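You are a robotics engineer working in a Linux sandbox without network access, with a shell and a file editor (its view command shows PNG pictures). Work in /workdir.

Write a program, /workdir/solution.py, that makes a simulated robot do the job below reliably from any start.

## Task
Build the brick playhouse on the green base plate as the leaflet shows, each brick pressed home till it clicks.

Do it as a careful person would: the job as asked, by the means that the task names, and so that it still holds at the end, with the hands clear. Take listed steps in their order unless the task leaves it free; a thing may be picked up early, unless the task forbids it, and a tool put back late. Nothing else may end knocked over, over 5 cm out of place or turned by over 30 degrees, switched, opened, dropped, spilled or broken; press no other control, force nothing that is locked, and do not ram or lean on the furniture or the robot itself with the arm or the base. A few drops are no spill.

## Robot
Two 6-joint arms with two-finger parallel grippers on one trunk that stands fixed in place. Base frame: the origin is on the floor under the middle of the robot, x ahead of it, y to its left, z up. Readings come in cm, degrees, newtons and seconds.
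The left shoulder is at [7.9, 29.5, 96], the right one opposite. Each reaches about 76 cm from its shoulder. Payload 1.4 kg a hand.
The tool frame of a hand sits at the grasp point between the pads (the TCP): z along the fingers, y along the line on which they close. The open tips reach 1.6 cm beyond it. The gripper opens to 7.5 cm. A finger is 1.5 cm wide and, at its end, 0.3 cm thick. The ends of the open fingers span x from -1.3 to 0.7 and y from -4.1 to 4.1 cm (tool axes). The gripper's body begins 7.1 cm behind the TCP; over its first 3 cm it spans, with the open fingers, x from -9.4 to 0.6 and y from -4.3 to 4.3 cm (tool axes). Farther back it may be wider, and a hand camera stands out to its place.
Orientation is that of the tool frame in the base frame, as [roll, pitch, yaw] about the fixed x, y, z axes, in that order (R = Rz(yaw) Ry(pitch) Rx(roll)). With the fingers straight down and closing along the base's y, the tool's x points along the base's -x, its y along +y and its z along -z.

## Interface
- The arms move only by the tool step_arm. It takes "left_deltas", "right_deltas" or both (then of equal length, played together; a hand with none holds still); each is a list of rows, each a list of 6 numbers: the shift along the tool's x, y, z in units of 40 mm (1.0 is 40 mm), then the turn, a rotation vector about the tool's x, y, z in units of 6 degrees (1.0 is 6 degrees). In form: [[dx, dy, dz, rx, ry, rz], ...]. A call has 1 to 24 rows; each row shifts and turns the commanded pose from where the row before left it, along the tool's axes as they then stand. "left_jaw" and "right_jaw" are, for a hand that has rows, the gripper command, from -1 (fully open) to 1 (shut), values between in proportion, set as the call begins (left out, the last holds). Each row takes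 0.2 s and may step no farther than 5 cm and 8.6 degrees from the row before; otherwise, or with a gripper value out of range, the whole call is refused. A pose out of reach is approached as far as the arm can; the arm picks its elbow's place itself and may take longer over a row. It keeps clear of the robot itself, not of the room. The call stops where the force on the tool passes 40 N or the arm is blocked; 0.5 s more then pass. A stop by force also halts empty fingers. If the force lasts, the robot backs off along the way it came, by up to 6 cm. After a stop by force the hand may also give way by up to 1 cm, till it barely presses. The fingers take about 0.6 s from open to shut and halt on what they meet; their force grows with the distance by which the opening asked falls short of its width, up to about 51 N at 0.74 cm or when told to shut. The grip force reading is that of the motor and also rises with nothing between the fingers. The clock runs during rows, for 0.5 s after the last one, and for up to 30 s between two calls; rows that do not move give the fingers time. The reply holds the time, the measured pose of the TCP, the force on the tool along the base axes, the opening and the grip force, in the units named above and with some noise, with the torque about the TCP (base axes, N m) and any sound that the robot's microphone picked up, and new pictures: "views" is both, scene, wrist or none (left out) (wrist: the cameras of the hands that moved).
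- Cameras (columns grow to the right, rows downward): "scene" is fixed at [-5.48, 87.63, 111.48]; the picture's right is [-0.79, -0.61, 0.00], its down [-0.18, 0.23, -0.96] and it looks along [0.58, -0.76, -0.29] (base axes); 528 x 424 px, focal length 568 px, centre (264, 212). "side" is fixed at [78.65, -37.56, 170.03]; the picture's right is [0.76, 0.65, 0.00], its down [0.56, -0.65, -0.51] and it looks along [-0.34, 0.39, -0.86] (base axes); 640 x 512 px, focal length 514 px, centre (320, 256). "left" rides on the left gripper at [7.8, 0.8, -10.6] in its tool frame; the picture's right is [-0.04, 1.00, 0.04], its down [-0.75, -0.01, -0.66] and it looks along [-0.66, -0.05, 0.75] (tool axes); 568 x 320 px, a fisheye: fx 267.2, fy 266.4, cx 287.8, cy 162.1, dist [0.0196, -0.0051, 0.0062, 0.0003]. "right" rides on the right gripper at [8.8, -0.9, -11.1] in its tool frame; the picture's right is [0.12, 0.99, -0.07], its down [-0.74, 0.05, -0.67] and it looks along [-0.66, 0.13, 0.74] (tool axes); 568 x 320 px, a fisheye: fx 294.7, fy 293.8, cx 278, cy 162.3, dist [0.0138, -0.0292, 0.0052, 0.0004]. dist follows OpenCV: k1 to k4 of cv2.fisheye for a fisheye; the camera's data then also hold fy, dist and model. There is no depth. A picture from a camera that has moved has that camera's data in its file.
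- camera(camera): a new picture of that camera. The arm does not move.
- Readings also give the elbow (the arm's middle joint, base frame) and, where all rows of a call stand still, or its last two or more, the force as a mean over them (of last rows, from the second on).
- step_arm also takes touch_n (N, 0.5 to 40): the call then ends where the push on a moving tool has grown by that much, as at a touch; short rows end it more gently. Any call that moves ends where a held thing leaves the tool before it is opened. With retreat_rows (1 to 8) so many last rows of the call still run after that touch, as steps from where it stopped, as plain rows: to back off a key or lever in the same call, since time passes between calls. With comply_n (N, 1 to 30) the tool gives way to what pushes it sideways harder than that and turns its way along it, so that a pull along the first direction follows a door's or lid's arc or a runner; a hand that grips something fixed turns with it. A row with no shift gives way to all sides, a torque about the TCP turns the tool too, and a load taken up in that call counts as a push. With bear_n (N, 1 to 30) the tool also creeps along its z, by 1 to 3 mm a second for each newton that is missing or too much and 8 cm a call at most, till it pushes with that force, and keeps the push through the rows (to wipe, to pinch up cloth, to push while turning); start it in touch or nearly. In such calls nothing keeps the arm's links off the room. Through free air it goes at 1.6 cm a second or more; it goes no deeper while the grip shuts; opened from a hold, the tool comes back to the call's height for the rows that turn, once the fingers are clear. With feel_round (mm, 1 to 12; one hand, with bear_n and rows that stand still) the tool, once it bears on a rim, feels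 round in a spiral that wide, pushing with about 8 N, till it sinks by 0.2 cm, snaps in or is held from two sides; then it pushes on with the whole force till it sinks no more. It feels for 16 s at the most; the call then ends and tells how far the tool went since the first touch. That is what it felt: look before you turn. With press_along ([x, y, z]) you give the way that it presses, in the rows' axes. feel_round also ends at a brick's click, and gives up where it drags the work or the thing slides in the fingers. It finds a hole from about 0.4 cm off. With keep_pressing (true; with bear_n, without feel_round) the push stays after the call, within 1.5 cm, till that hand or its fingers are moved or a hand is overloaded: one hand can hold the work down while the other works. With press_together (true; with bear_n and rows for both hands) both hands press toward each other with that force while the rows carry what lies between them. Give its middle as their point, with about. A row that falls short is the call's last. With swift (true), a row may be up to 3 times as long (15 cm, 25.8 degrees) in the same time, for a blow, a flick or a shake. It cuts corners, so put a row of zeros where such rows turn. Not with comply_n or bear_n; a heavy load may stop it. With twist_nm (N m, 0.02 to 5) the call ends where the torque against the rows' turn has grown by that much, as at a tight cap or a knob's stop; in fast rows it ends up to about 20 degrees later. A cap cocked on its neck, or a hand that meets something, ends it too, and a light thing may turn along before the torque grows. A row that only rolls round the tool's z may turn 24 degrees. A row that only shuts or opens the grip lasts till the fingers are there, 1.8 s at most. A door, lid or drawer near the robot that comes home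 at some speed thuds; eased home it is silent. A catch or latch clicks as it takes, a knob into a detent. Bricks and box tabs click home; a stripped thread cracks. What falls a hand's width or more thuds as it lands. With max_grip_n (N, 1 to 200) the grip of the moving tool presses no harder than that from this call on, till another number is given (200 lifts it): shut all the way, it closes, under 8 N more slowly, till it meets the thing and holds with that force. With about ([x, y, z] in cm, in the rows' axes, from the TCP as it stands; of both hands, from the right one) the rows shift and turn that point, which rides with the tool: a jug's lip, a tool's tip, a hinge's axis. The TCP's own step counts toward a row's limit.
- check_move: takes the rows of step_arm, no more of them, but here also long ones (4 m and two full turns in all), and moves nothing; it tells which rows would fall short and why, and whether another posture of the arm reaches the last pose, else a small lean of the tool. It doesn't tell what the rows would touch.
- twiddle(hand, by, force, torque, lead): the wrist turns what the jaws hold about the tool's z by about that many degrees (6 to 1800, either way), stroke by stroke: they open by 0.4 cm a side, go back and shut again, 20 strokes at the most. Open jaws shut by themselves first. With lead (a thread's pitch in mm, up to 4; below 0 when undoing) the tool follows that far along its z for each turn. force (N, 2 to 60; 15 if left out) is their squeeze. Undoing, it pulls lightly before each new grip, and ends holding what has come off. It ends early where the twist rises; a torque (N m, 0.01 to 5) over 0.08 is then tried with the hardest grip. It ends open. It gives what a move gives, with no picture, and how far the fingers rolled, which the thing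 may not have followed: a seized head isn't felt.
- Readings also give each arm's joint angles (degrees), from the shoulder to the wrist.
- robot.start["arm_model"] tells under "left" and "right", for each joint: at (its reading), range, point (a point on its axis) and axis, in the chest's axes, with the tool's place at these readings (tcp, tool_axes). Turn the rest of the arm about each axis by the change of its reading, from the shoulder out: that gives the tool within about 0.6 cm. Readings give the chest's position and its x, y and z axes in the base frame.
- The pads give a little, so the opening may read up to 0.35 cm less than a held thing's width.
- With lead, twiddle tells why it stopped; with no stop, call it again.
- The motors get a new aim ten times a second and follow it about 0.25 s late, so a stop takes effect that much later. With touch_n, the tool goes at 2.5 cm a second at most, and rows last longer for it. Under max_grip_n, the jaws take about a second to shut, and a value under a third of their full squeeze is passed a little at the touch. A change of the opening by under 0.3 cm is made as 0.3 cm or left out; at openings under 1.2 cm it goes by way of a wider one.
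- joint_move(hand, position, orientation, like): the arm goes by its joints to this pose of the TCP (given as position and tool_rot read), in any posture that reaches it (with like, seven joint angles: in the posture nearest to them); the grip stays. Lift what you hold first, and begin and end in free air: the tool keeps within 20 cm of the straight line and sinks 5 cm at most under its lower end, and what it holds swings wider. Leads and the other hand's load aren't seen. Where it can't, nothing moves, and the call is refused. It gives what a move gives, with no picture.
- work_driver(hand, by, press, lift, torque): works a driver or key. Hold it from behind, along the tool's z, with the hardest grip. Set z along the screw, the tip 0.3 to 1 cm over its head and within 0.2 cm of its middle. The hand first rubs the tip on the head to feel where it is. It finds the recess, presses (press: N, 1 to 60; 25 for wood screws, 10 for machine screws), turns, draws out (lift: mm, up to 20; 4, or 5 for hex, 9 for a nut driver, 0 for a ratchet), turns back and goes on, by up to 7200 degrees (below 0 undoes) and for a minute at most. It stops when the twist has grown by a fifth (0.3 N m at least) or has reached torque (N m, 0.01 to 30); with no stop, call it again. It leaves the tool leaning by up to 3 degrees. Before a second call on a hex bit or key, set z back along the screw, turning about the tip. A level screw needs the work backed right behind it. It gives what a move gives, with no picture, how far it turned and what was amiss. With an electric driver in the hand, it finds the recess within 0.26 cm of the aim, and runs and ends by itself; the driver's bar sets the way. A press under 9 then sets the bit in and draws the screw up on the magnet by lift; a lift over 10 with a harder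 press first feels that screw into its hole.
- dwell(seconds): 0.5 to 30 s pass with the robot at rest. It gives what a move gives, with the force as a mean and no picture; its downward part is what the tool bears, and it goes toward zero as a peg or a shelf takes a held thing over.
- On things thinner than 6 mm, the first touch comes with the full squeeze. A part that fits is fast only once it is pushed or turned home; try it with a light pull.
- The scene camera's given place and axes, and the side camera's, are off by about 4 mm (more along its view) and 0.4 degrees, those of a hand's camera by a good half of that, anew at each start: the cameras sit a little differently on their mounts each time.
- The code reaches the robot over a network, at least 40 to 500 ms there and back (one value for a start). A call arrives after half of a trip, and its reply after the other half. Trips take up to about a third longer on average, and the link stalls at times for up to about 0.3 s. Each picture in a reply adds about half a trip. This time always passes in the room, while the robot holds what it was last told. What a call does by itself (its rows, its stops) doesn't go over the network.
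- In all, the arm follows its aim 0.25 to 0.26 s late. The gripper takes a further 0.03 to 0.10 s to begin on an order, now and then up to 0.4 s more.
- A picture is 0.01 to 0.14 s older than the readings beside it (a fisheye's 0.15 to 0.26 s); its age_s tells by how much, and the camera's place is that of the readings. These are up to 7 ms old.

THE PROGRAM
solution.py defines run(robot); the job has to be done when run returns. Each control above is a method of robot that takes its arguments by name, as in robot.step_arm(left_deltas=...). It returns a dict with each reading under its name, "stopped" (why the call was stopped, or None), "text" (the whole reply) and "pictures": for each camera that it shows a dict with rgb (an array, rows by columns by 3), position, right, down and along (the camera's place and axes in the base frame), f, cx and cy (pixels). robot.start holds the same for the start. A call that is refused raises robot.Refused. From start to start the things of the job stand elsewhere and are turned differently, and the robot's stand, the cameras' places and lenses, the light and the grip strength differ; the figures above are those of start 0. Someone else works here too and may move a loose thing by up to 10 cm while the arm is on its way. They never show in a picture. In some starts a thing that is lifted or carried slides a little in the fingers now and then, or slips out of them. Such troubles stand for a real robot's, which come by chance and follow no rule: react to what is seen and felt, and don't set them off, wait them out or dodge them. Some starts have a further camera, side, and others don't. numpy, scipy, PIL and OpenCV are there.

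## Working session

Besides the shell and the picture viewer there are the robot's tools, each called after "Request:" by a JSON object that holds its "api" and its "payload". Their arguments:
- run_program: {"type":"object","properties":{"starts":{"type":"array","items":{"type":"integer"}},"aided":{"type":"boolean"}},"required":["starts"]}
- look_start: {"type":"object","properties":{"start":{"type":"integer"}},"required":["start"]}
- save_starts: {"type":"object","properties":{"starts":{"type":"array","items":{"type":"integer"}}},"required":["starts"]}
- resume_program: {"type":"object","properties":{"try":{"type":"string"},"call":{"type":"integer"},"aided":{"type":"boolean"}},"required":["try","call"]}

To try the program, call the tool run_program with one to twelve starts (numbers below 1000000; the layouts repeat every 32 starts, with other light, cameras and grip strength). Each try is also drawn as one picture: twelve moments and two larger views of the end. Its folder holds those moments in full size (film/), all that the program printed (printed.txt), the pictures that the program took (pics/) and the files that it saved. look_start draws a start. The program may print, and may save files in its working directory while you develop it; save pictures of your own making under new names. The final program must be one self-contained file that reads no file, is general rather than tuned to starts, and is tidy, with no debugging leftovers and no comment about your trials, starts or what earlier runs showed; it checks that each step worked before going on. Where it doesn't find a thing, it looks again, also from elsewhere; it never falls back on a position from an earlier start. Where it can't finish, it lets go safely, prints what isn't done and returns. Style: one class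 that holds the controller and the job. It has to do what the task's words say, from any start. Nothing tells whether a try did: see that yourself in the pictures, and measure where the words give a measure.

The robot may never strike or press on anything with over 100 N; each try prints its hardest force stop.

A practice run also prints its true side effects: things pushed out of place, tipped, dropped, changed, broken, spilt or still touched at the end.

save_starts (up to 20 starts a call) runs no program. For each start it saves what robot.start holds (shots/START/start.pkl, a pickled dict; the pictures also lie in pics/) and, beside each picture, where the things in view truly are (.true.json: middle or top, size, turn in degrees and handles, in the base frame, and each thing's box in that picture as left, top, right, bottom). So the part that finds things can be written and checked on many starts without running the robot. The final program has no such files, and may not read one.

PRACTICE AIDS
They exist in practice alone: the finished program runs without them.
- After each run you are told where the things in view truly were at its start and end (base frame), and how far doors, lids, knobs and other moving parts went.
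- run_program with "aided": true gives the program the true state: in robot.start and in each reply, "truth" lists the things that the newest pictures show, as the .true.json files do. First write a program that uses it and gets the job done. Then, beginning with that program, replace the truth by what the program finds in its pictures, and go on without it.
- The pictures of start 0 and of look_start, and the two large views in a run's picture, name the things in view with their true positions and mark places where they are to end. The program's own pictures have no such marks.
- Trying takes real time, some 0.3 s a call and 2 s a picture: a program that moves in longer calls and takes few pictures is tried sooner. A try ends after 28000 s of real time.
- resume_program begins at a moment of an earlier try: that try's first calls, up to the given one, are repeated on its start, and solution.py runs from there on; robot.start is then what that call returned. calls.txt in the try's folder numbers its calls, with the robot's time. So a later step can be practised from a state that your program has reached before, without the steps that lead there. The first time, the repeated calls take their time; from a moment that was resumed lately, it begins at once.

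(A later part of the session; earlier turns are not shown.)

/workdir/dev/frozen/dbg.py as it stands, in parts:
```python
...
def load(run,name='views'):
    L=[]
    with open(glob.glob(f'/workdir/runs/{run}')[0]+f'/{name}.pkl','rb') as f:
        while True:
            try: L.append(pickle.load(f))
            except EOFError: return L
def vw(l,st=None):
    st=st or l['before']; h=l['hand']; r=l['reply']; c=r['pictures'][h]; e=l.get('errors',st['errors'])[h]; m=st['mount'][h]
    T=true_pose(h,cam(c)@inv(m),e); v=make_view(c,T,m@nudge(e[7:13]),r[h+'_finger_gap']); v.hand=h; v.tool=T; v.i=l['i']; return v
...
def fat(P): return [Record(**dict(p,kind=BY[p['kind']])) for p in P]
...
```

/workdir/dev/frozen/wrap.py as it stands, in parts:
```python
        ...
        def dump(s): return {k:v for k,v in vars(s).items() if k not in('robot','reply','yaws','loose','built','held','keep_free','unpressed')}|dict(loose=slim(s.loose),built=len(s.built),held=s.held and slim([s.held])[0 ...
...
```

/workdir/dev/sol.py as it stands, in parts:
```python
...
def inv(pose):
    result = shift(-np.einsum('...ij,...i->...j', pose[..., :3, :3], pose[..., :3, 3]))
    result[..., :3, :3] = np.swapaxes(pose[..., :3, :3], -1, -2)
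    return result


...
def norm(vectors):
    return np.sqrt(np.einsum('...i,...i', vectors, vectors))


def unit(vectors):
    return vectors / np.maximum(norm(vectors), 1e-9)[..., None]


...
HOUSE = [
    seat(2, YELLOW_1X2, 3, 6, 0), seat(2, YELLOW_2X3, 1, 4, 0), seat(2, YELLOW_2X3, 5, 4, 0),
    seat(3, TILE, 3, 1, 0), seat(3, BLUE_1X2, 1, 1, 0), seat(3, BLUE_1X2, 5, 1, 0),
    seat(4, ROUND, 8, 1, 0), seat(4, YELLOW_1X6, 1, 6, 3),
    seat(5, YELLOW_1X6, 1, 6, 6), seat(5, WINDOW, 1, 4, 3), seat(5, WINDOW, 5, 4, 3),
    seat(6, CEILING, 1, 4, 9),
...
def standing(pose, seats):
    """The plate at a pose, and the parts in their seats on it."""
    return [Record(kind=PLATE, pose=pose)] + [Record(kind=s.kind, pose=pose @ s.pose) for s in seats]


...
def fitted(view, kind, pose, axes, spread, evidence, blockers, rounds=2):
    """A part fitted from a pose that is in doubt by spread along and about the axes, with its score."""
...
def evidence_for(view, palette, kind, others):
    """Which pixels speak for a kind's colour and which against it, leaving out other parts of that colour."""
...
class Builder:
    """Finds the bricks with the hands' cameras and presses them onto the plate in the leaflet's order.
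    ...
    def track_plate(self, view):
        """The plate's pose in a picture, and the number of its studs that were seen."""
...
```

```bash
cd /workdir/dev && cat src/k_moves.py src/l_look.py
```

```text
# ---------------------------------------------------------------- the controller and the job

PARKED = {hand: shift(24, 50 * side, 101) @ turn(Z, 45 * side) @ FINGERS_DOWN for hand, side in SIDE.items()}
STILL = [0.0] * 6
SURE = 0.72                                      # the score above which a brick is taken as found


class Builder:
    """Finds the bricks with the hands' cameras and presses them onto the plate in the leaflet's order.

    A step that went wrong raises RuntimeError; whoever can try it another way catches that.
    """

    def __init__(self, robot):
        self.robot, self.reply, self.sounds = robot, robot.start, []
        self.aim = {hand: self.reading(hand) for hand in SIDE}
        self.mount = {hand: inv(self.reading(hand)) @ self.camera_reading(hand) for hand in SIDE}
        self.errors = {hand: np.zeros(len(ERROR_SPREAD)) for hand in SIDE}
        self.sightings, self.palette, self.parked = [], {}, set()
        self.plate = self.mat = self.held = None
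        self.built, self.unpressed, self.loose, self.doubts = [], [], [], []
        self.area = self.searched = None
        self.yaws = itertools.cycle((0, 50, -50, 20, 85, -85, -20))
        self.longer, self.keep_free, self.touches = {}, [], 0
        self.site, self.plate_lost, self.working = None, False, None
        self.attempt, self.failed, self.cramped, self.landing = None, [], [], None

    # ------------------------------------------------------------ readings

    def reading(self, hand):
        pose = shift(self.reply[hand + '_position'])
        pose[:3, :3] = Rotation.from_euler('xyz', self.reply[hand + '_tool_rot'], degrees=True).as_matrix()
        return pose

    def camera_reading(self, hand):
        lens = self.reply['pictures'][hand]
        pose = shift(lens['position'])
        pose[:3, :3] = Rotation.from_matrix(np.transpose([lens['right'], lens['down'], lens['along']])).as_matrix()
        return pose

    def tool(self, hand):
        return true_pose(hand, self.reading(hand), self.errors[hand])

    def gap(self, hand):
        return self.reply[hand + '_finger_gap']

    def open_gap(self, hand):
        return None if self.held and self.held.hand == hand else FULL_GAP

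    def house(self):
        return [] if self.plate is None else standing(self.plate, self.built + self.unpressed)

    def carried(self):
        held = self.held
        return [Record(kind=held.kind, pose=self.tool(held.hand) @ held.pose)] if held else []

    # ------------------------------------------------------------ moving

    def play(self, hand, aims, stride=4.0, gap=None, pause=0, **options):
        """Leads the commanded pose through the aims. Tells whether the arm went all the way."""
        aims = [self.aim[hand], *(short_of_stretch(hand, aim) for aim in aims)]
        rows = rows_through(aims, stride) + [STILL] * pause
        if gap is not None:
            options[hand + '_jaw'] = float(np.clip(1 - 2 * gap / FULL_GAP, -1, 1))
        self.parked.discard(hand)
        for first in range(0, len(rows), 24):
            self.reply = self.robot.step_arm(**{hand + '_deltas': rows[first:first + 24]}, **options)
            self.sounds += re.findall('click|pop', str(self.reply.get('heard')))
            if self.reply['stopped'] or 'out of reach' in self.reply['text']:
                self.aim[hand] = self.reading(hand)
                return False
        self.aim[hand] = aims[-1]
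        return True

    def follow(self, hand, poses, **options):
        """Moves the tool through true poses; it may end a little short of the last."""
        aims = ahead_of_trunk(reading_for(hand, np.array(poses), self.errors[hand]), options.get('gap') or self.gap(hand))
        if not self.play(hand, aims, **options):
            if self.reply['stopped'] or norm((self.tool(hand) - poses[-1])[:3, 3]) > 1.5:
                raise RuntimeError(f'the {hand} arm was stopped: {self.reply["stopped"] or "out of reach"}')

    def settle(self, hand, goal, aside=0.06, upward=0.15):
        """Corrects the aim, against the joints' friction and sag, till the tool is at the goal."""
        wanted = reading_for(hand, goal, self.errors[hand])
        for _ in range(7):
            miss = (wanted - self.reading(hand))[:3] @ (0, 0, TIP, 1)
            if norm(miss[:2]) < aside and abs(miss[2]) < upward:
                break
            joints = joints_for(hand, np.array([self.aim[hand], wanted, self.reading(hand)]))
            aim = tool_pose(hand, joints[0] + 0.85 * (joints[1] - joints[2]))
            if norm((aim - wanted)[:3, 3]) > 2 or not self.play(hand, [aim], stride=0.3):
                break

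    def push(self, hand, poses, point, forces, **options):
        """Has the tool, held at about each true pose, push with each force in turn at a point of its own."""
        readings = reading_for(hand, poses, self.errors[hand]).reshape(-1, 4, 4)
        return self.play(hand, [pushing_aim(hand, reading, point, force)
                                for reading in readings for force in np.atleast_2d(forces)], **options)

    def clearance(self, points):
        return np.minimum(room_clearance(self.mat, points), part_clearance(self.house() + self.loose, points))

    def travel(self, hand, goal, gap=None):
        """Goes to a pose by the shortest way that keeps the hand and its load well clear of things."""
        if goal is not PARKED[hand]:
            self.park(OTHER[hand])
            self.working = hand
        points = hand_points(round(max(gap or 0, self.gap(hand))), 2)
        if self.held and self.held.hand == hand:
            points = np.vstack([points, apply(self.held.pose, self.held.kind.edges[::3, 0])])
        best = None
        for path in routes(hand, self.reading(hand), reading_for(hand, goal, self.errors[hand])):
            room = np.full(len(path), 3.0)
            if self.mat:
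                room = self.clearance(apply(true_pose(hand, path, self.errors[hand]), points)).min(axis=1)
            cost = (norm(np.diff(path[:, :3, 3], axis=0)).sum() + 10 * (np.maximum(2.5 - room, 0) ** 2).sum()
                    + 1000 * max(min(room[0], room[-1], 1.2) - room.min(), 0))
            if best is None or cost < best.cost:
                best = Record(cost=cost, path=path, room=room)
            if room.min() > 2.5:
                break
        if best.room.min() < min(best.room[0], best.room[-1], 0.5) - 0.3:
            raise RuntimeError(f'there is no clear way for the {hand} arm')
        self.follow(hand, true_pose(hand, best.path[1:], self.errors[hand]), gap=gap)

    def park(self, hand):
        if hand not in self.parked:
            self.travel(hand, PARKED[hand])
            self.parked.add(hand)

    # ------------------------------------------------------------ looking

    def picture(self, hand, loaded=False):
        """The last call's picture, or else a new one. Where it shows the plate, that tells of the arm's errors."""
        if hand not in self.reply['pictures']:
            self.play(hand, [], pause=1, views='wrist')
        view = make_view(self.reply['pictures'][hand], self.tool(hand),
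                         self.mount[hand] @ nudge(self.errors[hand][7:]), self.gap(hand))
        view.hand, view.reading = hand, self.camera_reading(hand) @ inv(self.mount[hand])
        self.locate(view)
        pose, view.plate_studs = self.track_plate(view)
        if self.plate is None and not view.plate_studs:
            return view
        view.plate = inv(view.pose) @ (pose if view.plate_studs else self.plate)
        if view.plate_studs >= 25 and not loaded:
            self.sightings.append(Record(hand=hand, reading=view.reading, mount=self.mount[hand], plate=view.plate,
                                         touches=self.touches))
            del self.sightings[25:-25]
            self.errors = arm_errors(self.sightings, self.errors)
            self.locate(view)
        pose = view.pose @ view.plate
        detail, central = detail_at(view, pose[:3, 3]), unit(view.plate[:3, 3])[2] > 0.85
        doubt = 5 if detail < 6 else 0 if detail > 8 and central else 2
        if view.plate_studs and (self.mat is None or norm((pose - self.plate)[:2, 3]) > doubt):
            self.plate = shift(pose[:3, 3]) @ turn(Z, heading(pose[:3, 0]))
            if self.mat:
                self.mat.pose[2, 3] += (pose[2, 3] - self.mat.pose[2, 3]) / (4 if self.palette else 2)
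        return view

    def locate(self, view):
        errors = self.errors[view.hand]
        view.tool = true_pose(view.hand, view.reading, errors)
        view.pose = view.tool @ self.mount[view.hand] @ nudge(errors[7:])

    def track_plate(self, view):
        """The plate's pose in a picture, and the number of its studs that were seen."""
        known = sum(sighting.hand == view.hand for sighting in self.sightings) >= 3
        spread = (0.6, 0.6, 0.4, 1, 1, 3) if known else (2, 2, 2, 4, 4, 5)
        if self.plate is None:
            return search_plate(view, shift(45, 0, SHOULDER[view.hand][2] - 21), [], spread, [])
        blockers, enough = self.loose + self.carried() + standing(self.plate, self.unpressed)[1:], 6 if self.built else 12
        pose, studs = fit_plate(view, self.plate, self.plate, self.built, spread, blockers, 0.55)
        if studs < enough and self.built and norm((view.tool - self.plate)[:2, 3]) < 8.5:
            guesses = shift(np.vstack([0 * Z, ring(0.7, 0, 6)])) @ self.plate
            pose, studs = fit_house(view, guesses, self.built, blockers, (0.5, 0.3))
        if studs >= enough:
            return pose, studs
        on_mat = up(self.mat.pose[2, 3] - self.plate[2, 3] if self.mat else 0) @ self.plate
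        pose, studs = search_plate(view, on_mat, self.built, spread, blockers)
        return pose, studs * (studs >= 20)

    def look_at(self, point, distance, yaw=0, hand=None):
        """Takes a picture of a point from about that far, with the hand turned by about yaw."""
        hand = hand or ('left' if point[1] > 0 else 'right')
        pitches, rolls, yaws, stretch = grid(range(-20, 61, 10), (-20, 0, 20), range(-105, 106, 15),
                                             (0.85, 1, 1.15, 1.3, 1.5, 1.8, 2.2)).T
        poses = (turn(Z, heading(point - SHOULDER[hand])) @ turn(Y, -pitches) @ turn(X, rolls)
                 @ turn(Z, yaws) @ FINGERS_DOWN)
        cameras = poses @ self.mount[hand] @ turn(X, 15)
        poses = shift(point - cameras[:, :3, 3] - cameras[:, :3, 2] * (distance * stretch)[:, None]) @ poses
        cost = (3 * np.abs(stretch - 1) + ((180 - lean(cameras)) / 35) ** 2 + np.abs(yaws - yaw) / 40
                + np.hypot(pitches, 2 * rolls) / 60 + 4 * behind(BEAM, (poses @ self.mount[hand])[:, :3, 3], point, 2))
        usable = np.flatnonzero(slack(hand, reading_for(hand, poses, self.errors[hand], 1)) > 2)
        room = self.clearance(apply(poses[usable], hand_points(4, 2)))
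        height = poses[usable, 2, 3] - self.mat.pose[2, 3]
        usable = usable[(room.min(axis=1) > 2.5) & (height > (6 if self.palette else 10))]
        if not len(usable):
            raise RuntimeError(f'the {hand} hand cannot look there')
        self.travel(hand, poses[usable[cost[usable].argmin()]], self.open_gap(hand))
        return self.picture(hand)

    def find_plate(self):
        """Looks over the table from above the robot's edge of it till the plate is seen."""
        for (x, y, z, pitch), hand in itertools.product(
                ((30, 12, 98, 0), (34, 0, 96, 15), (34, 30, 96, 10), (24, 5, 98, -15), (44, 15, 96, 20)), SIDE):
            self.travel(hand, shift(x, y * SIDE[hand], z) @ turn(Y, -pitch) @ FINGERS_DOWN, self.open_gap(hand))
            view = self.picture(hand)
            if view.plate_studs >= 20:
                self.plate_lost = False
                return view
        raise LookupError('the base plate is not to be seen')

    def survey(self):
        """Learns the arms' errors from the plate, then maps the mat and the bricks on and round it."""
        views = [self.find_plate()]
        self.mat = Record(pose=shift(self.plate[:3, 3]), half=np.array([7, 70]))
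        for hand in (views[0].hand, OTHER[views[0].hand]):
            for distance, yaw in ((28, 0), (22, 75), (20, 0), (22, -75), (30, -30), (25, 40), (33, 10), (25, -50)):
                if sum(sighting.hand == hand for sighting in self.sightings) < 5:
                    views.append(self.look_at(self.plate[:3, 3], distance, yaw, hand))
        side = SIDE[views[-1].hand]
        for x, y in ((-0.8, 0.35), (-0.8, 0.9), (0.4, 0.85), (-0.8, -0.35), (-0.8, -0.9), (0.4, -0.85)):
            self.map_mat(views)
            views.append(self.look_at((self.mat.pose @ shift(*(self.mat.half * (x, y * side)), 0))[:3, 3], 27))
        self.map_mat(views)
        (depth, width), step = self.mat.half, 2.0
        self.area = apply(self.mat.pose, grid(np.arange(-depth - 5, depth, step), np.arange(-width - 12, width + 12, step), [1]))
        self.searched = np.zeros(len(self.area))
        self.palette = {hand: palette_of([view for view in views if view.hand == hand], self.mat) for hand in SIDE}
        for view in views[::-1]:
            self.scan(view)
        for _ in range(10):
            if all(len(self.sure(kind)) >= self.needed().count(kind.name) for kind in KINDS):
                break
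            self.look_further(KINDS)
        return True

    def map_mat(self, views):
        for view in views:
            self.locate(view)
        self.mat = mat_in(views, up(self.mat.pose[2, 3] - self.plate[2, 3]) @ self.plate)

    def needed(self):
        return [place.kind.name for place in HOUSE[len(self.built):]]

    def sure(self, kind, least=SURE):
        """The loose bricks of a kind that fit their pictures best, as many as are needed at the most."""
        parts = [part for part in self.loose if part.kind is kind and part.score > least]
        return sorted(parts, key=lambda part: -part.score)[:self.needed().count(kind.name)]

    def scan(self, view):
        """Brings the list of loose bricks up to date from a picture."""
        kinds, house = [kind for kind in KINDS if kind.name in self.needed()], standing(view.pose @ view.plate, self.built)
        self.loose = find_bricks(view, self.palette[view.hand], self.mat, house, self.carried(), self.loose, kinds)
        self.searched += np.minimum(detail_at(view, self.area) / 11, 1) ** 5 * in_sight(view, self.area, house[1:])

    def look_further(self, kinds):
        """Takes one more look: at a doubtful brick like those kinds, or else where least has been seen."""
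        colours = {kind.colour for kind in kinds}
        doubtful = [part for part in self.loose if part.kind.colour in colours and not any(
            part is other for other in self.sure(part.kind))]
        if not any(self.look_closer(part) for part in sorted(doubtful, key=lambda part: -part.score)):
            closeness = np.exp(-0.5 * (norm(self.area - self.area[:, None]) / 4) ** 2)
            least = (closeness @ np.sqrt(self.searched) / closeness.sum(axis=1)).argmin()
            self.searched += 0.3 * closeness[least]
            self.scan(self.look_at(self.area[least], 24, next(self.yaws)))

    def look_closer(self, part):
        """Takes a close look at a part, unless it has had two. Tells whether it did."""
        point = middle_of(part)
        looks = sum(norm(point - other) < 3 for other in self.doubts)
        if looks < 2:
            self.doubts.append(point)
            part.detail = 0
            self.scan(self.look_at(point, 20, next(self.yaws)))
        return looks < 2

    def miss(self, point):
        """Notes that a brick is no longer at a point, so that the search begins again round it."""
        self.searched = np.minimum(self.searched + 0.5, (norm(self.area - point) / 22) ** 3)
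        self.doubts = []

    def find(self, kind):
        """The loose bricks of a kind, after a search if any are missing."""
        for looks in range(30):
            if looks % 6 == 5:
                self.doubts = []
            likely = self.sure(kind, max(SURE - 0.03 * looks, 0.55 - 0.002 * looks))
            if len(likely) >= (self.needed().count(kind.name) if looks < 3 else 1):
                return likely
            self.look_further([kind])
        raise LookupError(f'no {kind.name} is to be found')
```

```bash
cd /workdir/dev && cat > toff.py <<'E'
from dbg import *
import os
if not os.path.exists('/tmp/offviews.pkl'):
  S=[]
  for d in sorted(glob.glob('/workdir/runs/03[136]*')):
    run=d.split('/')[-1]; T=open(d+'/log.txt').read(); L=load(run)
    for blk in re.split(r'(?m)^(?=\[\d+\|\d+\] ===)',T)[1:]:
        n=int(re.match(r'\[(\d+)\|(\d+)\] === (\d+)',blk)[3])
        lines=blk.split('\n'); state=None
        for i,ln in enumerate(lines):
            if 'heard' in ln: state=re.findall('click|pop|$',ln)[-2:][0] or state
            if 'engaged' in ln and run<'036': state='click' if ln.count('True')>1 else state
            if 'engaged' in ln and run>'036': state=(re.findall('click|pop',ln) or [None])[-1]
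            m=re.search(r'\|(\d+)\]   (off|HOME)',ln)
            if not m: continue
            later=[x for x in lines[i+1:] if 'heard' in x]
            lab='home' if m[2]=='HOME' or state=='click' else ('not' if later and 'click' in later[0].split('heard')[1][:8] else '?')
            if m[2]=='HOME' and n not in (14,15,16,17,13,12): continue
            S.append((run,n,lab,L[int(m[1])-1]))
  pickle.dump(S,open('/tmp/offviews.pkl','wb'))
S=pickle.load(open('/tmp/offviews.pkl','rb')); R={}
for run,n,lab,l in S:
    v=vw(l); st=l['before']; h=v.hand
    for p in st['palette'].values(): p.yellow=getattr(p,'yellow',.07)
    b=Builder.__new__(Builder); vars(b).update(built=HOUSE[:n],unpressed=[HOUSE[n]],palette=st['palette'],plate=st['plate'],mat=st['mat'],loose=fat(st['loose']),held=None,sightings=[Record(hand=h)]*3)
    pose,studs=b.track_plate(v); v.plate=inv(v.pose)@(pose if studs else b.plate); place=HOUSE[n]
    plate=v.pose@v.plate; others=standing(plate,b.built)[1:]; ev=evidence_for(v,b.palette[h],place.kind,others); out=[]
    for tilt in (3,1):
        part=fitted(v,place.kind,plate@place.pose,np.eye(4),(0.3,0.3,0.3,tilt,tilt,3),ev,others)
        for zz in (0,place.kind.size[2]):
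            if not part or part.score<.4: out+=[9,9]; continue
            miss=(part.pose-plate@place.pose)[:3]@(0,0,zz,1)
            out+=[norm(np.cross(miss,unit((v.pose-part.pose)[:3,3]))),miss[2]]
    R.setdefault((place.kind.name,lab),[]).append(out+[n,int(run.split('start')[1]),l['i']])
pickle.dump(R,open('/tmp/off.pkl','wb'))
for k in sorted(R):
    r=np.array(R[k]); print(k,len(r))
    for j,nm in enumerate(('3 org','3 top','1 org','1 top')): print('   ',nm,'off',np.percentile(r[:,2*j],[0,10,50,90,100]),'z',np.percentile(r[:,2*j+1],[0,10,50,90,100]))
E
time python toff.py
```

```text
('blue 1x2 brick', '?') 6
    3 org off [0.12 0.13 0.17 0.24 0.26] z [-0.05  0.02  0.22  0.42  0.54]
    3 top off [0.14 0.14 0.17 0.22 0.24] z [-0.1  -0.    0.22  0.42  0.53]
    1 org off [0.07 0.1  0.16 0.22 0.25] z [-0.31 -0.11  0.21  0.4   0.49]
    1 top off [0.1  0.12 0.17 0.22 0.23] z [-0.31 -0.11  0.21  0.4   0.49]
('blue 1x2 brick', 'home') 1
    3 org off [0.03 0.03 0.03 0.03 0.03] z [-0.06 -0.06 -0.06 -0.06 -0.06]
    3 top off [0.02 0.02 0.02 0.02 0.02] z [-0.06 -0.06 -0.06 -0.06 -0.06]
    1 org off [0.03 0.03 0.03 0.03 0.03] z [-0.06 -0.06 -0.06 -0.06 -0.06]
    1 top off [0.02 0.02 0.02 0.02 0.02] z [-0.06 -0.06 -0.06 -0.06 -0.06]
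('blue 1x2 brick', 'not') 21
    3 org off [0.01 0.02 0.05 0.13 0.14] z [-0.08 -0.07  0.12  0.41  0.47]
    3 top off [0.01 0.02 0.05 0.23 0.23] z [-0.08 -0.07  0.12  0.41  0.47]
    1 org off [0.01 0.01 0.04 0.17 0.2 ] z [-0.09 -0.07  0.12  0.34  0.42]
    1 top off [0.01 0.02 0.05 0.24 0.25] z [-0.09 -0.07  0.12  0.34  0.42]
('dark grey 2x2 brick', '?') 1
    3 org off [0.01 0.01 0.01 0.01 0.01] z [-0.04 -0.04 -0.04 -0.04 -0.04]
    3 top off [0.03 0.03 0.03 0.03 0.03] z [-0.04 -0.04 -0.04 -0.04 -0.04]
    1 org off [0. 0. 0. 0. 0.] z [-0.04 -0.04 -0.04 -0.04 -0.04]
    1 top off [0.03 0.03 0.03 0.03 0.03] z [-0.04 -0.04 -0.04 -0.04 -0.04]
('dark grey 2x2 brick', 'home') 21
    3 org off [0.   0.01 0.03 0.06 0.18] z [-0.17 -0.14 -0.05 -0.01  0.03]
    3 top off [0.01 0.01 0.03 0.05 0.06] z [-0.18 -0.14 -0.05 -0.01  0.03]
    1 org off [0.   0.01 0.03 0.06 0.07] z [-0.18 -0.14 -0.05 -0.01  0.02]
    1 top off [0.01 0.01 0.03 0.05 0.05] z [-0.18 -0.14 -0.05 -0.01  0.02]
('dark grey 2x2 brick', 'not') 7
    3 org off [0.01 0.01 0.03 0.05 0.06] z [-0.14 -0.12 -0.03  0.04  0.14]
    3 top off [0.01 0.01 0.02 0.05 0.05] z [-0.14 -0.12 -0.03  0.04  0.14]
    1 org off [0.   0.01 0.02 0.05 0.05] z [-0.14 -0.12 -0.04  0.04  0.14]
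    1 top off [0.01 0.01 0.02 0.05 0.05] z [-0.14 -0.12 -0.04  0.04  0.14]
('grey tile', '?') 2
    3 org off [0.06 0.07 0.1  0.14 0.14] z [0.23 0.24 0.26 0.29 0.3 ]
    3 top off [0.07 0.08 0.11 0.14 0.15] z [0.23 0.24 0.26 0.29 0.29]
    1 org off [0.06 0.07 0.1  0.14 0.14] z [0.23 0.23 0.26 0.29 0.3 ]
    1 top off [0.06 0.07 0.11 0.14 0.15] z [0.23 0.23 0.26 0.29 0.3 ]
('grey tile', 'not') 33
    3 org off [0.1  0.12 0.14 0.17 0.24] z [0.11 0.19 0.24 0.35 0.44]
    3 top off [0.1  0.13 0.14 0.19 0.33] z [0.11 0.19 0.24 0.35 0.44]
    1 org off [0.1  0.12 0.14 0.16 0.21] z [0.11 0.18 0.24 0.37 0.43]
    1 top off [0.1  0.13 0.14 0.17 0.22] z [0.11 0.18 0.24 0.37 0.43]
('orange slope', '?') 13
    3 org off [0.02 0.05 0.07 0.4  0.41] z [-0.13 -0.04  0.04  0.42  0.43]
    3 top off [0.02 0.03 0.06 0.4  0.41] z [-0.13 -0.04  0.04  0.42  0.43]
    1 org off [0.02 0.03 0.06 0.4  0.41] z [-0.04 -0.01  0.06  0.42  0.43]
    1 top off [0.02 0.03 0.06 0.4  0.41] z [-0.04 -0.01  0.06  0.42  0.43]
('orange slope', 'home') 95
    3 org off [0.01 0.03 0.05 0.34 0.44] z [-0.05 -0.02  0.04  0.15  0.8 ]
    3 top off [0.   0.01 0.02 0.09 0.14] z [-0.05 -0.02  0.04  0.14  0.79]
    1 org off [0.01 0.02 0.04 0.32 9.  ] z [-0.05 -0.02  0.04  0.18  9.  ]
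    1 top off [0.   0.01 0.02 0.1  9.  ] z [-0.05 -0.03  0.04  0.17  9.  ]
('orange slope', 'not') 70
    3 org off [0.01 0.03 0.06 0.3  0.46] z [-0.06 -0.01  0.05  0.23  0.4 ]
    3 top off [0.   0.02 0.05 0.13 0.19] z [-0.07 -0.01  0.05  0.21  0.37]
    1 org off [0.01 0.01 0.04 0.29 9.  ] z [-0.06 -0.01  0.05  0.19  9.  ]
    1 top off [0.   0.01 0.04 0.12 9.  ] z [-0.06 -0.01  0.05  0.18  9.  ]
('red round brick', '?') 5
    3 org off [0.   0.01 0.03 0.12 0.19] z [-0.05 -0.    0.09  0.24  0.33]
    3 top off [0.01 0.02 0.04 0.14 0.19] z [-0.05 -0.    0.09  0.24  0.33]
    1 org off [0.01 0.01 0.03 0.13 0.19] z [-0.05 -0.    0.1   0.24  0.33]
    1 top off [0.01 0.02 0.04 0.14 0.19] z [-0.05 -0.    0.1   0.24  0.33]
('red round brick', 'home') 2
    3 org off [0.03 0.03 0.03 0.04 0.04] z [-0.02 -0.01 -0.01  0.    0.  ]
    3 top off [0.01 0.01 0.01 0.02 0.02] z [-0.02 -0.01 -0.01  0.    0.  ]
    1 org off [0.03 0.03 0.03 0.04 0.04] z [-0.02 -0.02 -0.01 -0.   -0.  ]
    1 top off [0.01 0.01 0.01 0.02 0.02] z [-0.02 -0.02 -0.01 -0.   -0.  ]
('red round brick', 'not') 6
    3 org off [0.01 0.01 0.02 0.04 0.05] z [-0.06 -0.04  0.03  0.1   0.1 ]
    3 top off [0.01 0.01 0.02 0.04 0.05] z [-0.06 -0.04  0.03  0.1   0.1 ]
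    1 org off [0.01 0.01 0.02 0.04 0.04] z [-0.06 -0.04  0.03  0.09  0.1 ]
    1 top off [0.01 0.01 0.02 0.04 0.05] z [-0.06 -0.04  0.03  0.09  0.1 ]
('white 3x6 plate', '?') 33
    3 org off [0.02 0.05 0.12 0.22 0.29] z [0.   0.1  0.31 0.37 0.63]
    3 top off [0.02 0.05 0.12 0.22 0.31] z [0.   0.1  0.31 0.37 0.63]
    1 org off [0.02 0.05 0.12 0.22 0.29] z [0.   0.1  0.31 0.37 0.63]
    1 top off [0.02 0.05 0.12 0.22 0.31] z [0.   0.1  0.31 0.37 0.63]
('white 3x6 plate', 'not') 15
    3 org off [0.08 0.12 0.14 0.17 0.18] z [0.22 0.3  0.35 0.41 0.42]
    3 top off [0.1  0.12 0.14 0.18 0.19] z [0.22 0.3  0.35 0.41 0.42]
    1 org off [0.08 0.12 0.14 0.17 0.18] z [0.22 0.3  0.35 0.41 0.42]
    1 top off [0.1  0.12 0.14 0.18 0.19] z [0.22 0.3  0.35 0.41 0.42]
('white window', 'home') 7
    3 org off [0.01 0.01 0.04 0.06 0.06] z [-0.12 -0.08 -0.04  0.    0.01]
    3 top off [0.   0.01 0.02 0.05 0.05] z [-0.12 -0.08 -0.05  0.    0.01]
    1 org off [0.01 0.01 0.04 0.04 0.04] z [-0.12 -0.08 -0.04 -0.    0.01]
    1 top off [0.   0.01 0.02 0.05 0.05] z [-0.12 -0.08 -0.04 -0.    0.01]
('white window', 'not') 23
    3 org off [0.01 0.02 0.04 0.09 9.  ] z [-0.13 -0.1   0.05  0.15  9.  ]
    3 top off [0.02 0.04 0.08 0.18 9.  ] z [-0.14 -0.1   0.05  0.15  9.  ]
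    1 org off [0.   0.02 0.04 0.1  9.  ] z [-0.13 -0.09  0.05  0.15  9.  ]
    1 top off [0.02 0.04 0.08 0.18 9.  ] z [-0.13 -0.09  0.05  0.14  9.  ]
('yellow 1x2 brick', 'not') 7
    3 org off [0.02 0.02 0.03 0.07 0.12] z [0.03 0.04 0.13 0.26 0.43]
    3 top off [0.01 0.02 0.03 0.09 0.13] z [0.03 0.04 0.13 0.26 0.43]
    1 org off [0.01 0.02 0.03 0.07 0.12] z [0.02 0.04 0.13 0.25 0.42]
    1 top off [0.01 0.02 0.03 0.09 0.13] z [0.02 0.04 0.13 0.25 0.42]
('yellow 1x6 brick', '?') 1
    3 org off [0.06 0.06 0.06 0.06 0.06] z [0.6 0.6 0.6 0.6 0.6]
    3 top off [0.06 0.06 0.06 0.06 0.06] z [0.6 0.6 0.6 0.6 0.6]
    1 org off [0.06 0.06 0.06 0.06 0.06] z [0.61 0.61 0.61 0.61 0.61]
    1 top off [0.06 0.06 0.06 0.06 0.06] z [0.61 0.61 0.61 0.61 0.61]
('yellow 1x6 brick', 'home') 4
    3 org off [0.01 0.01 0.01 0.03 0.03] z [-0.05 -0.04 -0.02 -0.01 -0.  ]
    3 top off [0.02 0.02 0.02 0.04 0.05] z [-0.05 -0.04 -0.03 -0.01 -0.  ]
    1 org off [0.   0.01 0.02 0.02 0.03] z [-0.03 -0.03 -0.02 -0.01 -0.01]
    1 top off [0.02 0.02 0.02 0.04 0.05] z [-0.03 -0.03 -0.02 -0.01 -0.01]
('yellow 1x6 brick', 'not') 4
    3 org off [0.01 0.02 0.07 6.33 9.  ] z [0.05 0.1  0.28 6.4  9.  ]
    3 top off [0.01 0.03 0.17 6.38 9.  ] z [0.05 0.1  0.27 6.39 9.  ]
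    1 org off [0.01 0.04 0.14 6.35 9.  ] z [0.04 0.04 0.14 6.37 9.  ]
    1 top off [0.02 0.03 0.18 6.39 9.  ] z [0.04 0.04 0.14 6.37 9.  ]
('yellow 2x3 brick', '?') 8
    3 org off [0.01 0.01 0.03 0.03 0.03] z [-0.05 -0.05 -0.04 -0.01  0.  ]
    3 top off [0.01 0.01 0.01 0.02 0.04] z [-0.05 -0.05 -0.04 -0.01  0.  ]
    1 org off [0.01 0.01 0.02 0.03 0.03] z [-0.05 -0.05 -0.04 -0.01  0.  ]
    1 top off [0.01 0.01 0.01 0.02 0.04] z [-0.05 -0.05 -0.04 -0.01  0.  ]
('yellow 2x3 brick', 'home') 25
    3 org off [0.01 0.02 0.03 0.07 0.24] z [-0.2  -0.15 -0.01  0.07  0.46]
    3 top off [0.   0.   0.01 0.03 0.26] z [-0.21 -0.15 -0.01  0.07  0.46]
    1 org off [0.01 0.01 0.03 0.06 0.24] z [-0.21 -0.15 -0.01  0.07  0.46]
    1 top off [0.   0.   0.01 0.03 0.26] z [-0.21 -0.15 -0.01  0.07  0.46]
('yellow 2x3 brick', 'not') 27
    3 org off [0.01 0.02 0.04 0.12 0.19] z [-0.08  0.01  0.12  0.41  0.42]
    3 top off [0.01 0.01 0.04 0.12 0.18] z [-0.08  0.01  0.12  0.41  0.42]
    1 org off [0.01 0.01 0.03 0.12 0.19] z [-0.07  0.01  0.12  0.41  0.42]
    1 top off [0.01 0.01 0.04 0.12 0.18] z [-0.07  0.01  0.12  0.41  0.42]
real	1m19.985s
user	2m6.536s
sys	0m4.317s
```

```bash
cd /workdir/dev && python - <<'E'
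import pickle,numpy as np
np.set_printoptions(precision=2, suppress=True, linewidth=190)
R=pickle.load(open('/tmp/off.pkl','rb'))
for k,r in R.items():
    r=np.array(r)
    if k[1]=='home':
        for x in r[(r[:,3]>.12)|(r[:,2]>.1)]: print(k[0],x[[2,3]],x[8:].astype(int))
E
```

```text
yellow 2x3 brick [0.26 0.44] [ 12 268 121]
yellow 2x3 brick [0.16 0.46] [ 12 268 122]
orange slope [0.11 0.2 ] [ 15 228 145]
orange slope [0.12 0.13] [ 16 228 154]
orange slope [0.09 0.17] [ 16 237 162]
orange slope [0.07 0.14] [ 15 248 137]
orange slope [0.07 0.14] [ 15 250 136]
orange slope [0.14 0.79] [ 16 271 157]
orange slope [0.09 0.17] [ 15 280 151]
orange slope [0.1  0.25] [ 15 262 175]
orange slope [0.07 0.13] [ 16 267 176]
orange slope [0.08 0.14] [ 16 267 177]
orange slope [0.08 0.12] [ 16 268 204]
orange slope [0.05 0.14] [ 15 274 166]
orange slope [0.08 0.13] [ 16 319 222]
orange slope [0.09 0.15] [ 16 327 180]
```

```bash
cd /workdir/dev && cat src/n_hands.py
```

```text
    # ------------------------------------------------------------ picking up and putting down

    def see_again(self, part, hand):
        """The part as a new picture shows it."""
        view, point = self.picture(hand), middle_of(part)
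        part.detail = 0
        self.scan(view)
        self.loose = [other for other in self.loose if other is not part]
        near = [other for other in self.loose if other.kind is part.kind and norm(middle_of(other) - point) < 3]
        if not near:
            self.miss(point)
            raise RuntimeError(f'the {part.kind.name} is not where it was')
        return min(near, key=lambda other: norm(middle_of(other) - point))

    def hover(self, hand, pose, part, gap):
        """Goes to a pose over a part, or as far from it as the hand's camera needs to show all of the part."""
        back, higher, pitches = grid(sorted(range(-6, 9), key=abs), (0, 2, 4, 6), (0, 10, 20)).T
        poses = (shift(np.outer(back, unit(pose[:3, 0] * (1, 1, 0)))) @ up(higher + 0.2 * np.abs(back))
                 @ pose @ turn(Y, pitches))
        cameras, points = poses @ self.mount[hand], apply(part.pose, part.kind.edges[:, 0])
        seen = apply(inv(cameras), points)
        costs = np.hypot(back, 1.5 * higher) / 100 + pitches / 120
        costs += np.maximum((-seen[..., 1] / seen[..., 2]).max(axis=1) - 0.48, 0)
        costs += [behind(BEAM, points, eye, 0.2).mean() for eye in cameras[:, :3, 3]]
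        room = self.clearance(apply(poses, hand_points(round(gap), 2))).min(axis=1)
        costs += 2 * ((self.costs(hand, poses) >= NEVER) | (room < np.clip(room[0], 0.6, 1.2)))
        self.travel(hand, poses[costs.argmin()], gap)

    def grasp(self, part, onward):
        """Hovers over a part, looks, and takes it once the picture agrees with the plan."""
        grip = None
        for looks in range(5):
            grip, last = self.best_grip(part, onward, grip), grip
            if grip.cost > NEVER / 2:
                raise RuntimeError(f'there is no way to grip the {part.kind.name}')
            hand, gap = grip.hand, opening(grip.span, np.clip(0.3 + grip.room, 0.7, 1.8))
            top = apply(part.pose, part.kind.hull.corners)[:, 2].max() - apply(grip.pose, FINGER_RIM)[:, 2].min()
            over, above = (shift(way_out(grip.pose) * (top + more)) @ grip.pose for more in (2.2, 0.6))
            self.attempt = grip
            if last and last.hand == hand and alike(last.pose, grip.pose):
                break
            self.hover(hand, over, part, gap)
            part = self.see_again(part, hand)
        else:
            raise RuntimeError(f'the pictures of the {part.kind.name} do not agree')
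        self.follow(hand, [over, above], stride=1.2, gap=gap)
        if grip.span == PINCH:
            self.reach_between_studs(hand, grip.pose)
        else:
            self.settle(hand, above, 0.1, 0.4)
            self.lower(hand, part, grip.pose)
        self.play(hand, [], gap=0, pause=3)
        if not grip.width - 0.58 < self.gap(hand) < grip.span + 0.3:
            self.let_go(hand, gap)
            raise RuntimeError(f'the fingers did not close on the {part.kind.name} as they should')
        self.loose = [other for other in self.loose if other is not part]
        self.held = Record(hand=hand, kind=part.kind, width=grip.width, doubt=0.15, score=0.8,
                           square=grip.span == grip.width and self.gap(hand) < grip.width,
                           pose=between_pads(part.kind, inv(self.tool(hand)) @ part.pose))

    def lift(self):
        self.rise(self.held.hand, 3)
        self.check_grip(self.picture(self.held.hand))

    def leading(self, hand, goal):
        """The aim for a short move to a goal: it keeps the lead that the present aim has on the reading."""
        joints = joints_for(hand, np.array([self.aim[hand], reading_for(hand, goal, self.errors[hand]), self.reading(hand)]))
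        return true_pose(hand, tool_pose(hand, joints[0] + joints[1] - joints[2]), self.errors[hand])

    def lower(self, hand, part, goal):
        """Brings the open fingers down round a part; where height matters, they first feel for the ground.

        To close on a brick's studs and hollow underside, they have to stay on the ground.
        """
        corners = apply(part.pose, part.kind.body.corners)[:, 2]
        spare = apply(goal @ up(self.longer.get(hand, 0)), FINGER_RIM)[:, 2].min() - np.sort(corners)[:4].mean()
        if not askew(part) and (spare < 0.3 or spare < 0.9 and part.level and hand not in self.longer):
            self.push(hand, up(-spare - 0.4) @ goal, TIP * Z, -3.5 * Z, stride=0.8, pause=1)
            early = self.tool(hand)[2, 3] - goal[2, 3] + spare
            if -0.9 < early < 0.55:
                goal = up(early) @ goal
                self.longer[hand] = self.longer.get(hand, 0) + early
            if spare < 0.3 and abs(goal[:3, 1] @ part.pose[:3, 2]) > 0.7:
                self.settle(hand, up(-spare - 0.1) @ goal, 0.3, 0.3)
                return
            self.follow(hand, [goal], stride=1)
        else:
            self.follow(hand, [self.leading(hand, goal)], stride=0.8)
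        self.settle(hand, goal, 0.25, 0.08 if spare < 0.3 else 0.2)

    def reach_between_studs(self, hand, goal):
        self.settle(hand, up(0.9) @ goal, 0.07, 0.25)
        self.push(hand, self.leading(hand, goal), TIP * Z, np.outer((0, -3), Z), stride=0.4)

    def rise(self, hand, height, **options):
        tool = self.tool(hand)
        goal = reading_for(hand, shift(height * way_out(tool)) @ tool, self.errors[hand])
        self.follow(hand, [true_pose(hand, raised(hand, goal, 0, 0), self.errors[hand])], stride=1.2, **options)

    def let_go(self, hand, gap):
        self.play(hand, [], gap=gap, pause=2)
        self.held = None
        self.rise(hand, 4.5)

    def check_grip(self, view):
        """Sees how the held part now sits between the fingers."""
        held = self.held
        if self.gap(held.hand) < held.width - 0.9:
            raise RuntimeError(f'the {held.kind.name} has slipped out')
        found = fit_held(view, held, self.palette[held.hand], standing(view.pose @ view.plate, self.built))
        if found.score > 0.45:
            held.pose, held.doubt = found.pose, 0.08
        held.score = max(found.score, 0.75)

    def held_grip(self):
        return (inv(self.held.pose) @ up(self.longer.get(self.held.hand, 0)))[None]

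    def best_stop(self, place, plate):
        """The best place to put the held part down on its way to a seat, and what it costs from here on.

        An outlook leaves out what stands round a stop; where that spoils its best ones, a new outlook is made without them.
        """
        for _ in range(5):
            outlook, cramped, best = self.outlook(place, plate), [], None
            tips, tipping = set_down(self.held.kind, outlook.rests, self.held_grip() @ up(-0.4))
            stops = outlook.spots @ outlook.rests
            poses = stops @ tips[:, 0] @ self.held_grip()
            costs = self.costs(self.held.hand, poses) + tipping[:, 0]
            hoped, ground = costs + outlook.from_stop, Record(pose=up(-0.4) @ self.mat.pose, half=self.mat.half)
            for index in zip(*np.unravel_index(np.argsort(hoped, axis=None)[:30], hoped.shape)):
                if best and hoped[index] > best.cost - 0.3:
                    break
                stop = Record(kind=self.held.kind, pose=stops[index], level=True, score=0.8, detail=0, tip=tips[index[1], 0])
                room = elbow_room(ground, self.house() + self.loose, poses[index][None], np.array([self.held.width + 1]))
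                stop.cost = costs[index] + tightness(room[0]) + REGRIP
                if stop.cost < NEVER:
                    stop.cost += min(self.best_grip(stop, outlook.onward).cost, DEAD_END)
                cramped += [outlook.spots[index[0], 0]] * int(stop.cost > hoped[index] + REGRIP)
                best = stop if not best or stop.cost < best.cost else best
            self.cramped += cramped
            if not cramped or best.cost < hoped.min() + REGRIP / 2:
                break
        return best

    def put_down(self, stop):
        """Sets the held part on the mat, by touch, and lets go."""
        held, pose = self.held, stop.pose @ stop.tip
        self.attempt = Record(hand=held.hand, pose=pose @ inv(held.pose))
        self.travel(held.hand, up(3) @ self.attempt.pose)
        view = self.picture(held.hand)
        self.check_grip(view)
        self.scan(view)
        if part_clearance(self.loose + self.house(), apply(pose, held.kind.edges[:, 0])).min() < 0:
            raise RuntimeError(f'something lies where the {held.kind.name} was to be put')
        self.push(held.hand, up(-0.3) @ pose @ inv(held.pose), TIP * Z, -2.5 * Z, stride=0.7, pause=1)
        self.follow(held.hand, [up(0.1) @ self.tool(held.hand)])
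        self.loose.append(stop)
        self.let_go(held.hand, opening(held.width))

    def move_aside(self, part, site):
        """Puts a loose brick on a free place from which it can later be brought to the plate at its site."""
        place = next(place for place in HOUSE[::-1] if place.kind is part.kind)
        self.grasp(part, self.outlook(place, site, part).by_stop)
        self.lift()
        self.put_by(site)

    def put_by(self, site):
        place = next(place for place in HOUSE[::-1] if place.kind is self.held.kind)
        self.put_down(self.best_stop(place, site))
```

```bash
cd /workdir/dev && cat ed.py && grep -n "sounds" src/*.py
```

```text
import sys,glob
def rep(old,new,n=1):
    hits=[f for f in sorted(glob.glob('/workdir/dev/src/*.py')) if old in open(f).read()]
    assert len(hits)==1,(len(hits),old[:70])
    s=open(hits[0]).read(); assert n==0 or s.count(old)==n,(s.count(old),old[:70])
    open(hits[0],'w').write(s.replace(old,new))
def fun(text):
    """replaces the function or method that text defines"""
    import re
    text=text.strip('\n')+'\n'; m=re.match(r'( *)def (\w+)\(',text); ind,name=m.groups()
    pat=re.compile(r'^%sdef %s\(.*?\n(?:(?:%s +.*|)\n)*'%(ind,name,ind),re.M)
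    hits=[f for f in sorted(glob.glob('/workdir/dev/src/*.py')) if pat.search(open(f).read())]
    assert len(hits)==1,(name,hits)
    s=open(hits[0]).read(); m=pat.search(s); old=m.group(0); tail=old[len(old.rstrip('\n'))+1:]
    open(hits[0],'w').write(s[:m.start()]+text+tail+s[m.end():])
def show(*names):
    import re
    s=''.join(open(f).read() for f in sorted(glob.glob('/workdir/dev/src/*.py')))
    for name in names:
        m=re.search(r'^( *)def %s\(.*?\n(?:(?:\1 +.*|)\n)*'%name,s,re.M); print(m.group(0).rstrip()+'\n')
if __name__=='__main__': show(*sys.argv[1:])
src/k_moves.py:17:        self.robot, self.reply, self.sounds = robot, robot.start, []
src/k_moves.py:70:            self.sounds += re.findall('click|pop', str(self.reply.get('heard')))
src/o_build.py:50:        self.touches, self.landing = self.touches + 1, Record(sounds=len(self.sounds), presses=0, pulled=False)
src/o_build.py:126:        return self.sounds[self.landing.sounds:][-1:] == ['click']
src/o_build.py:130:        return len(self.built + self.unpressed) + self.sounds.count('pop') - self.sounds.count('click')
src/o_build.py:200:        heard = self.sounds[landing.sounds:]
```

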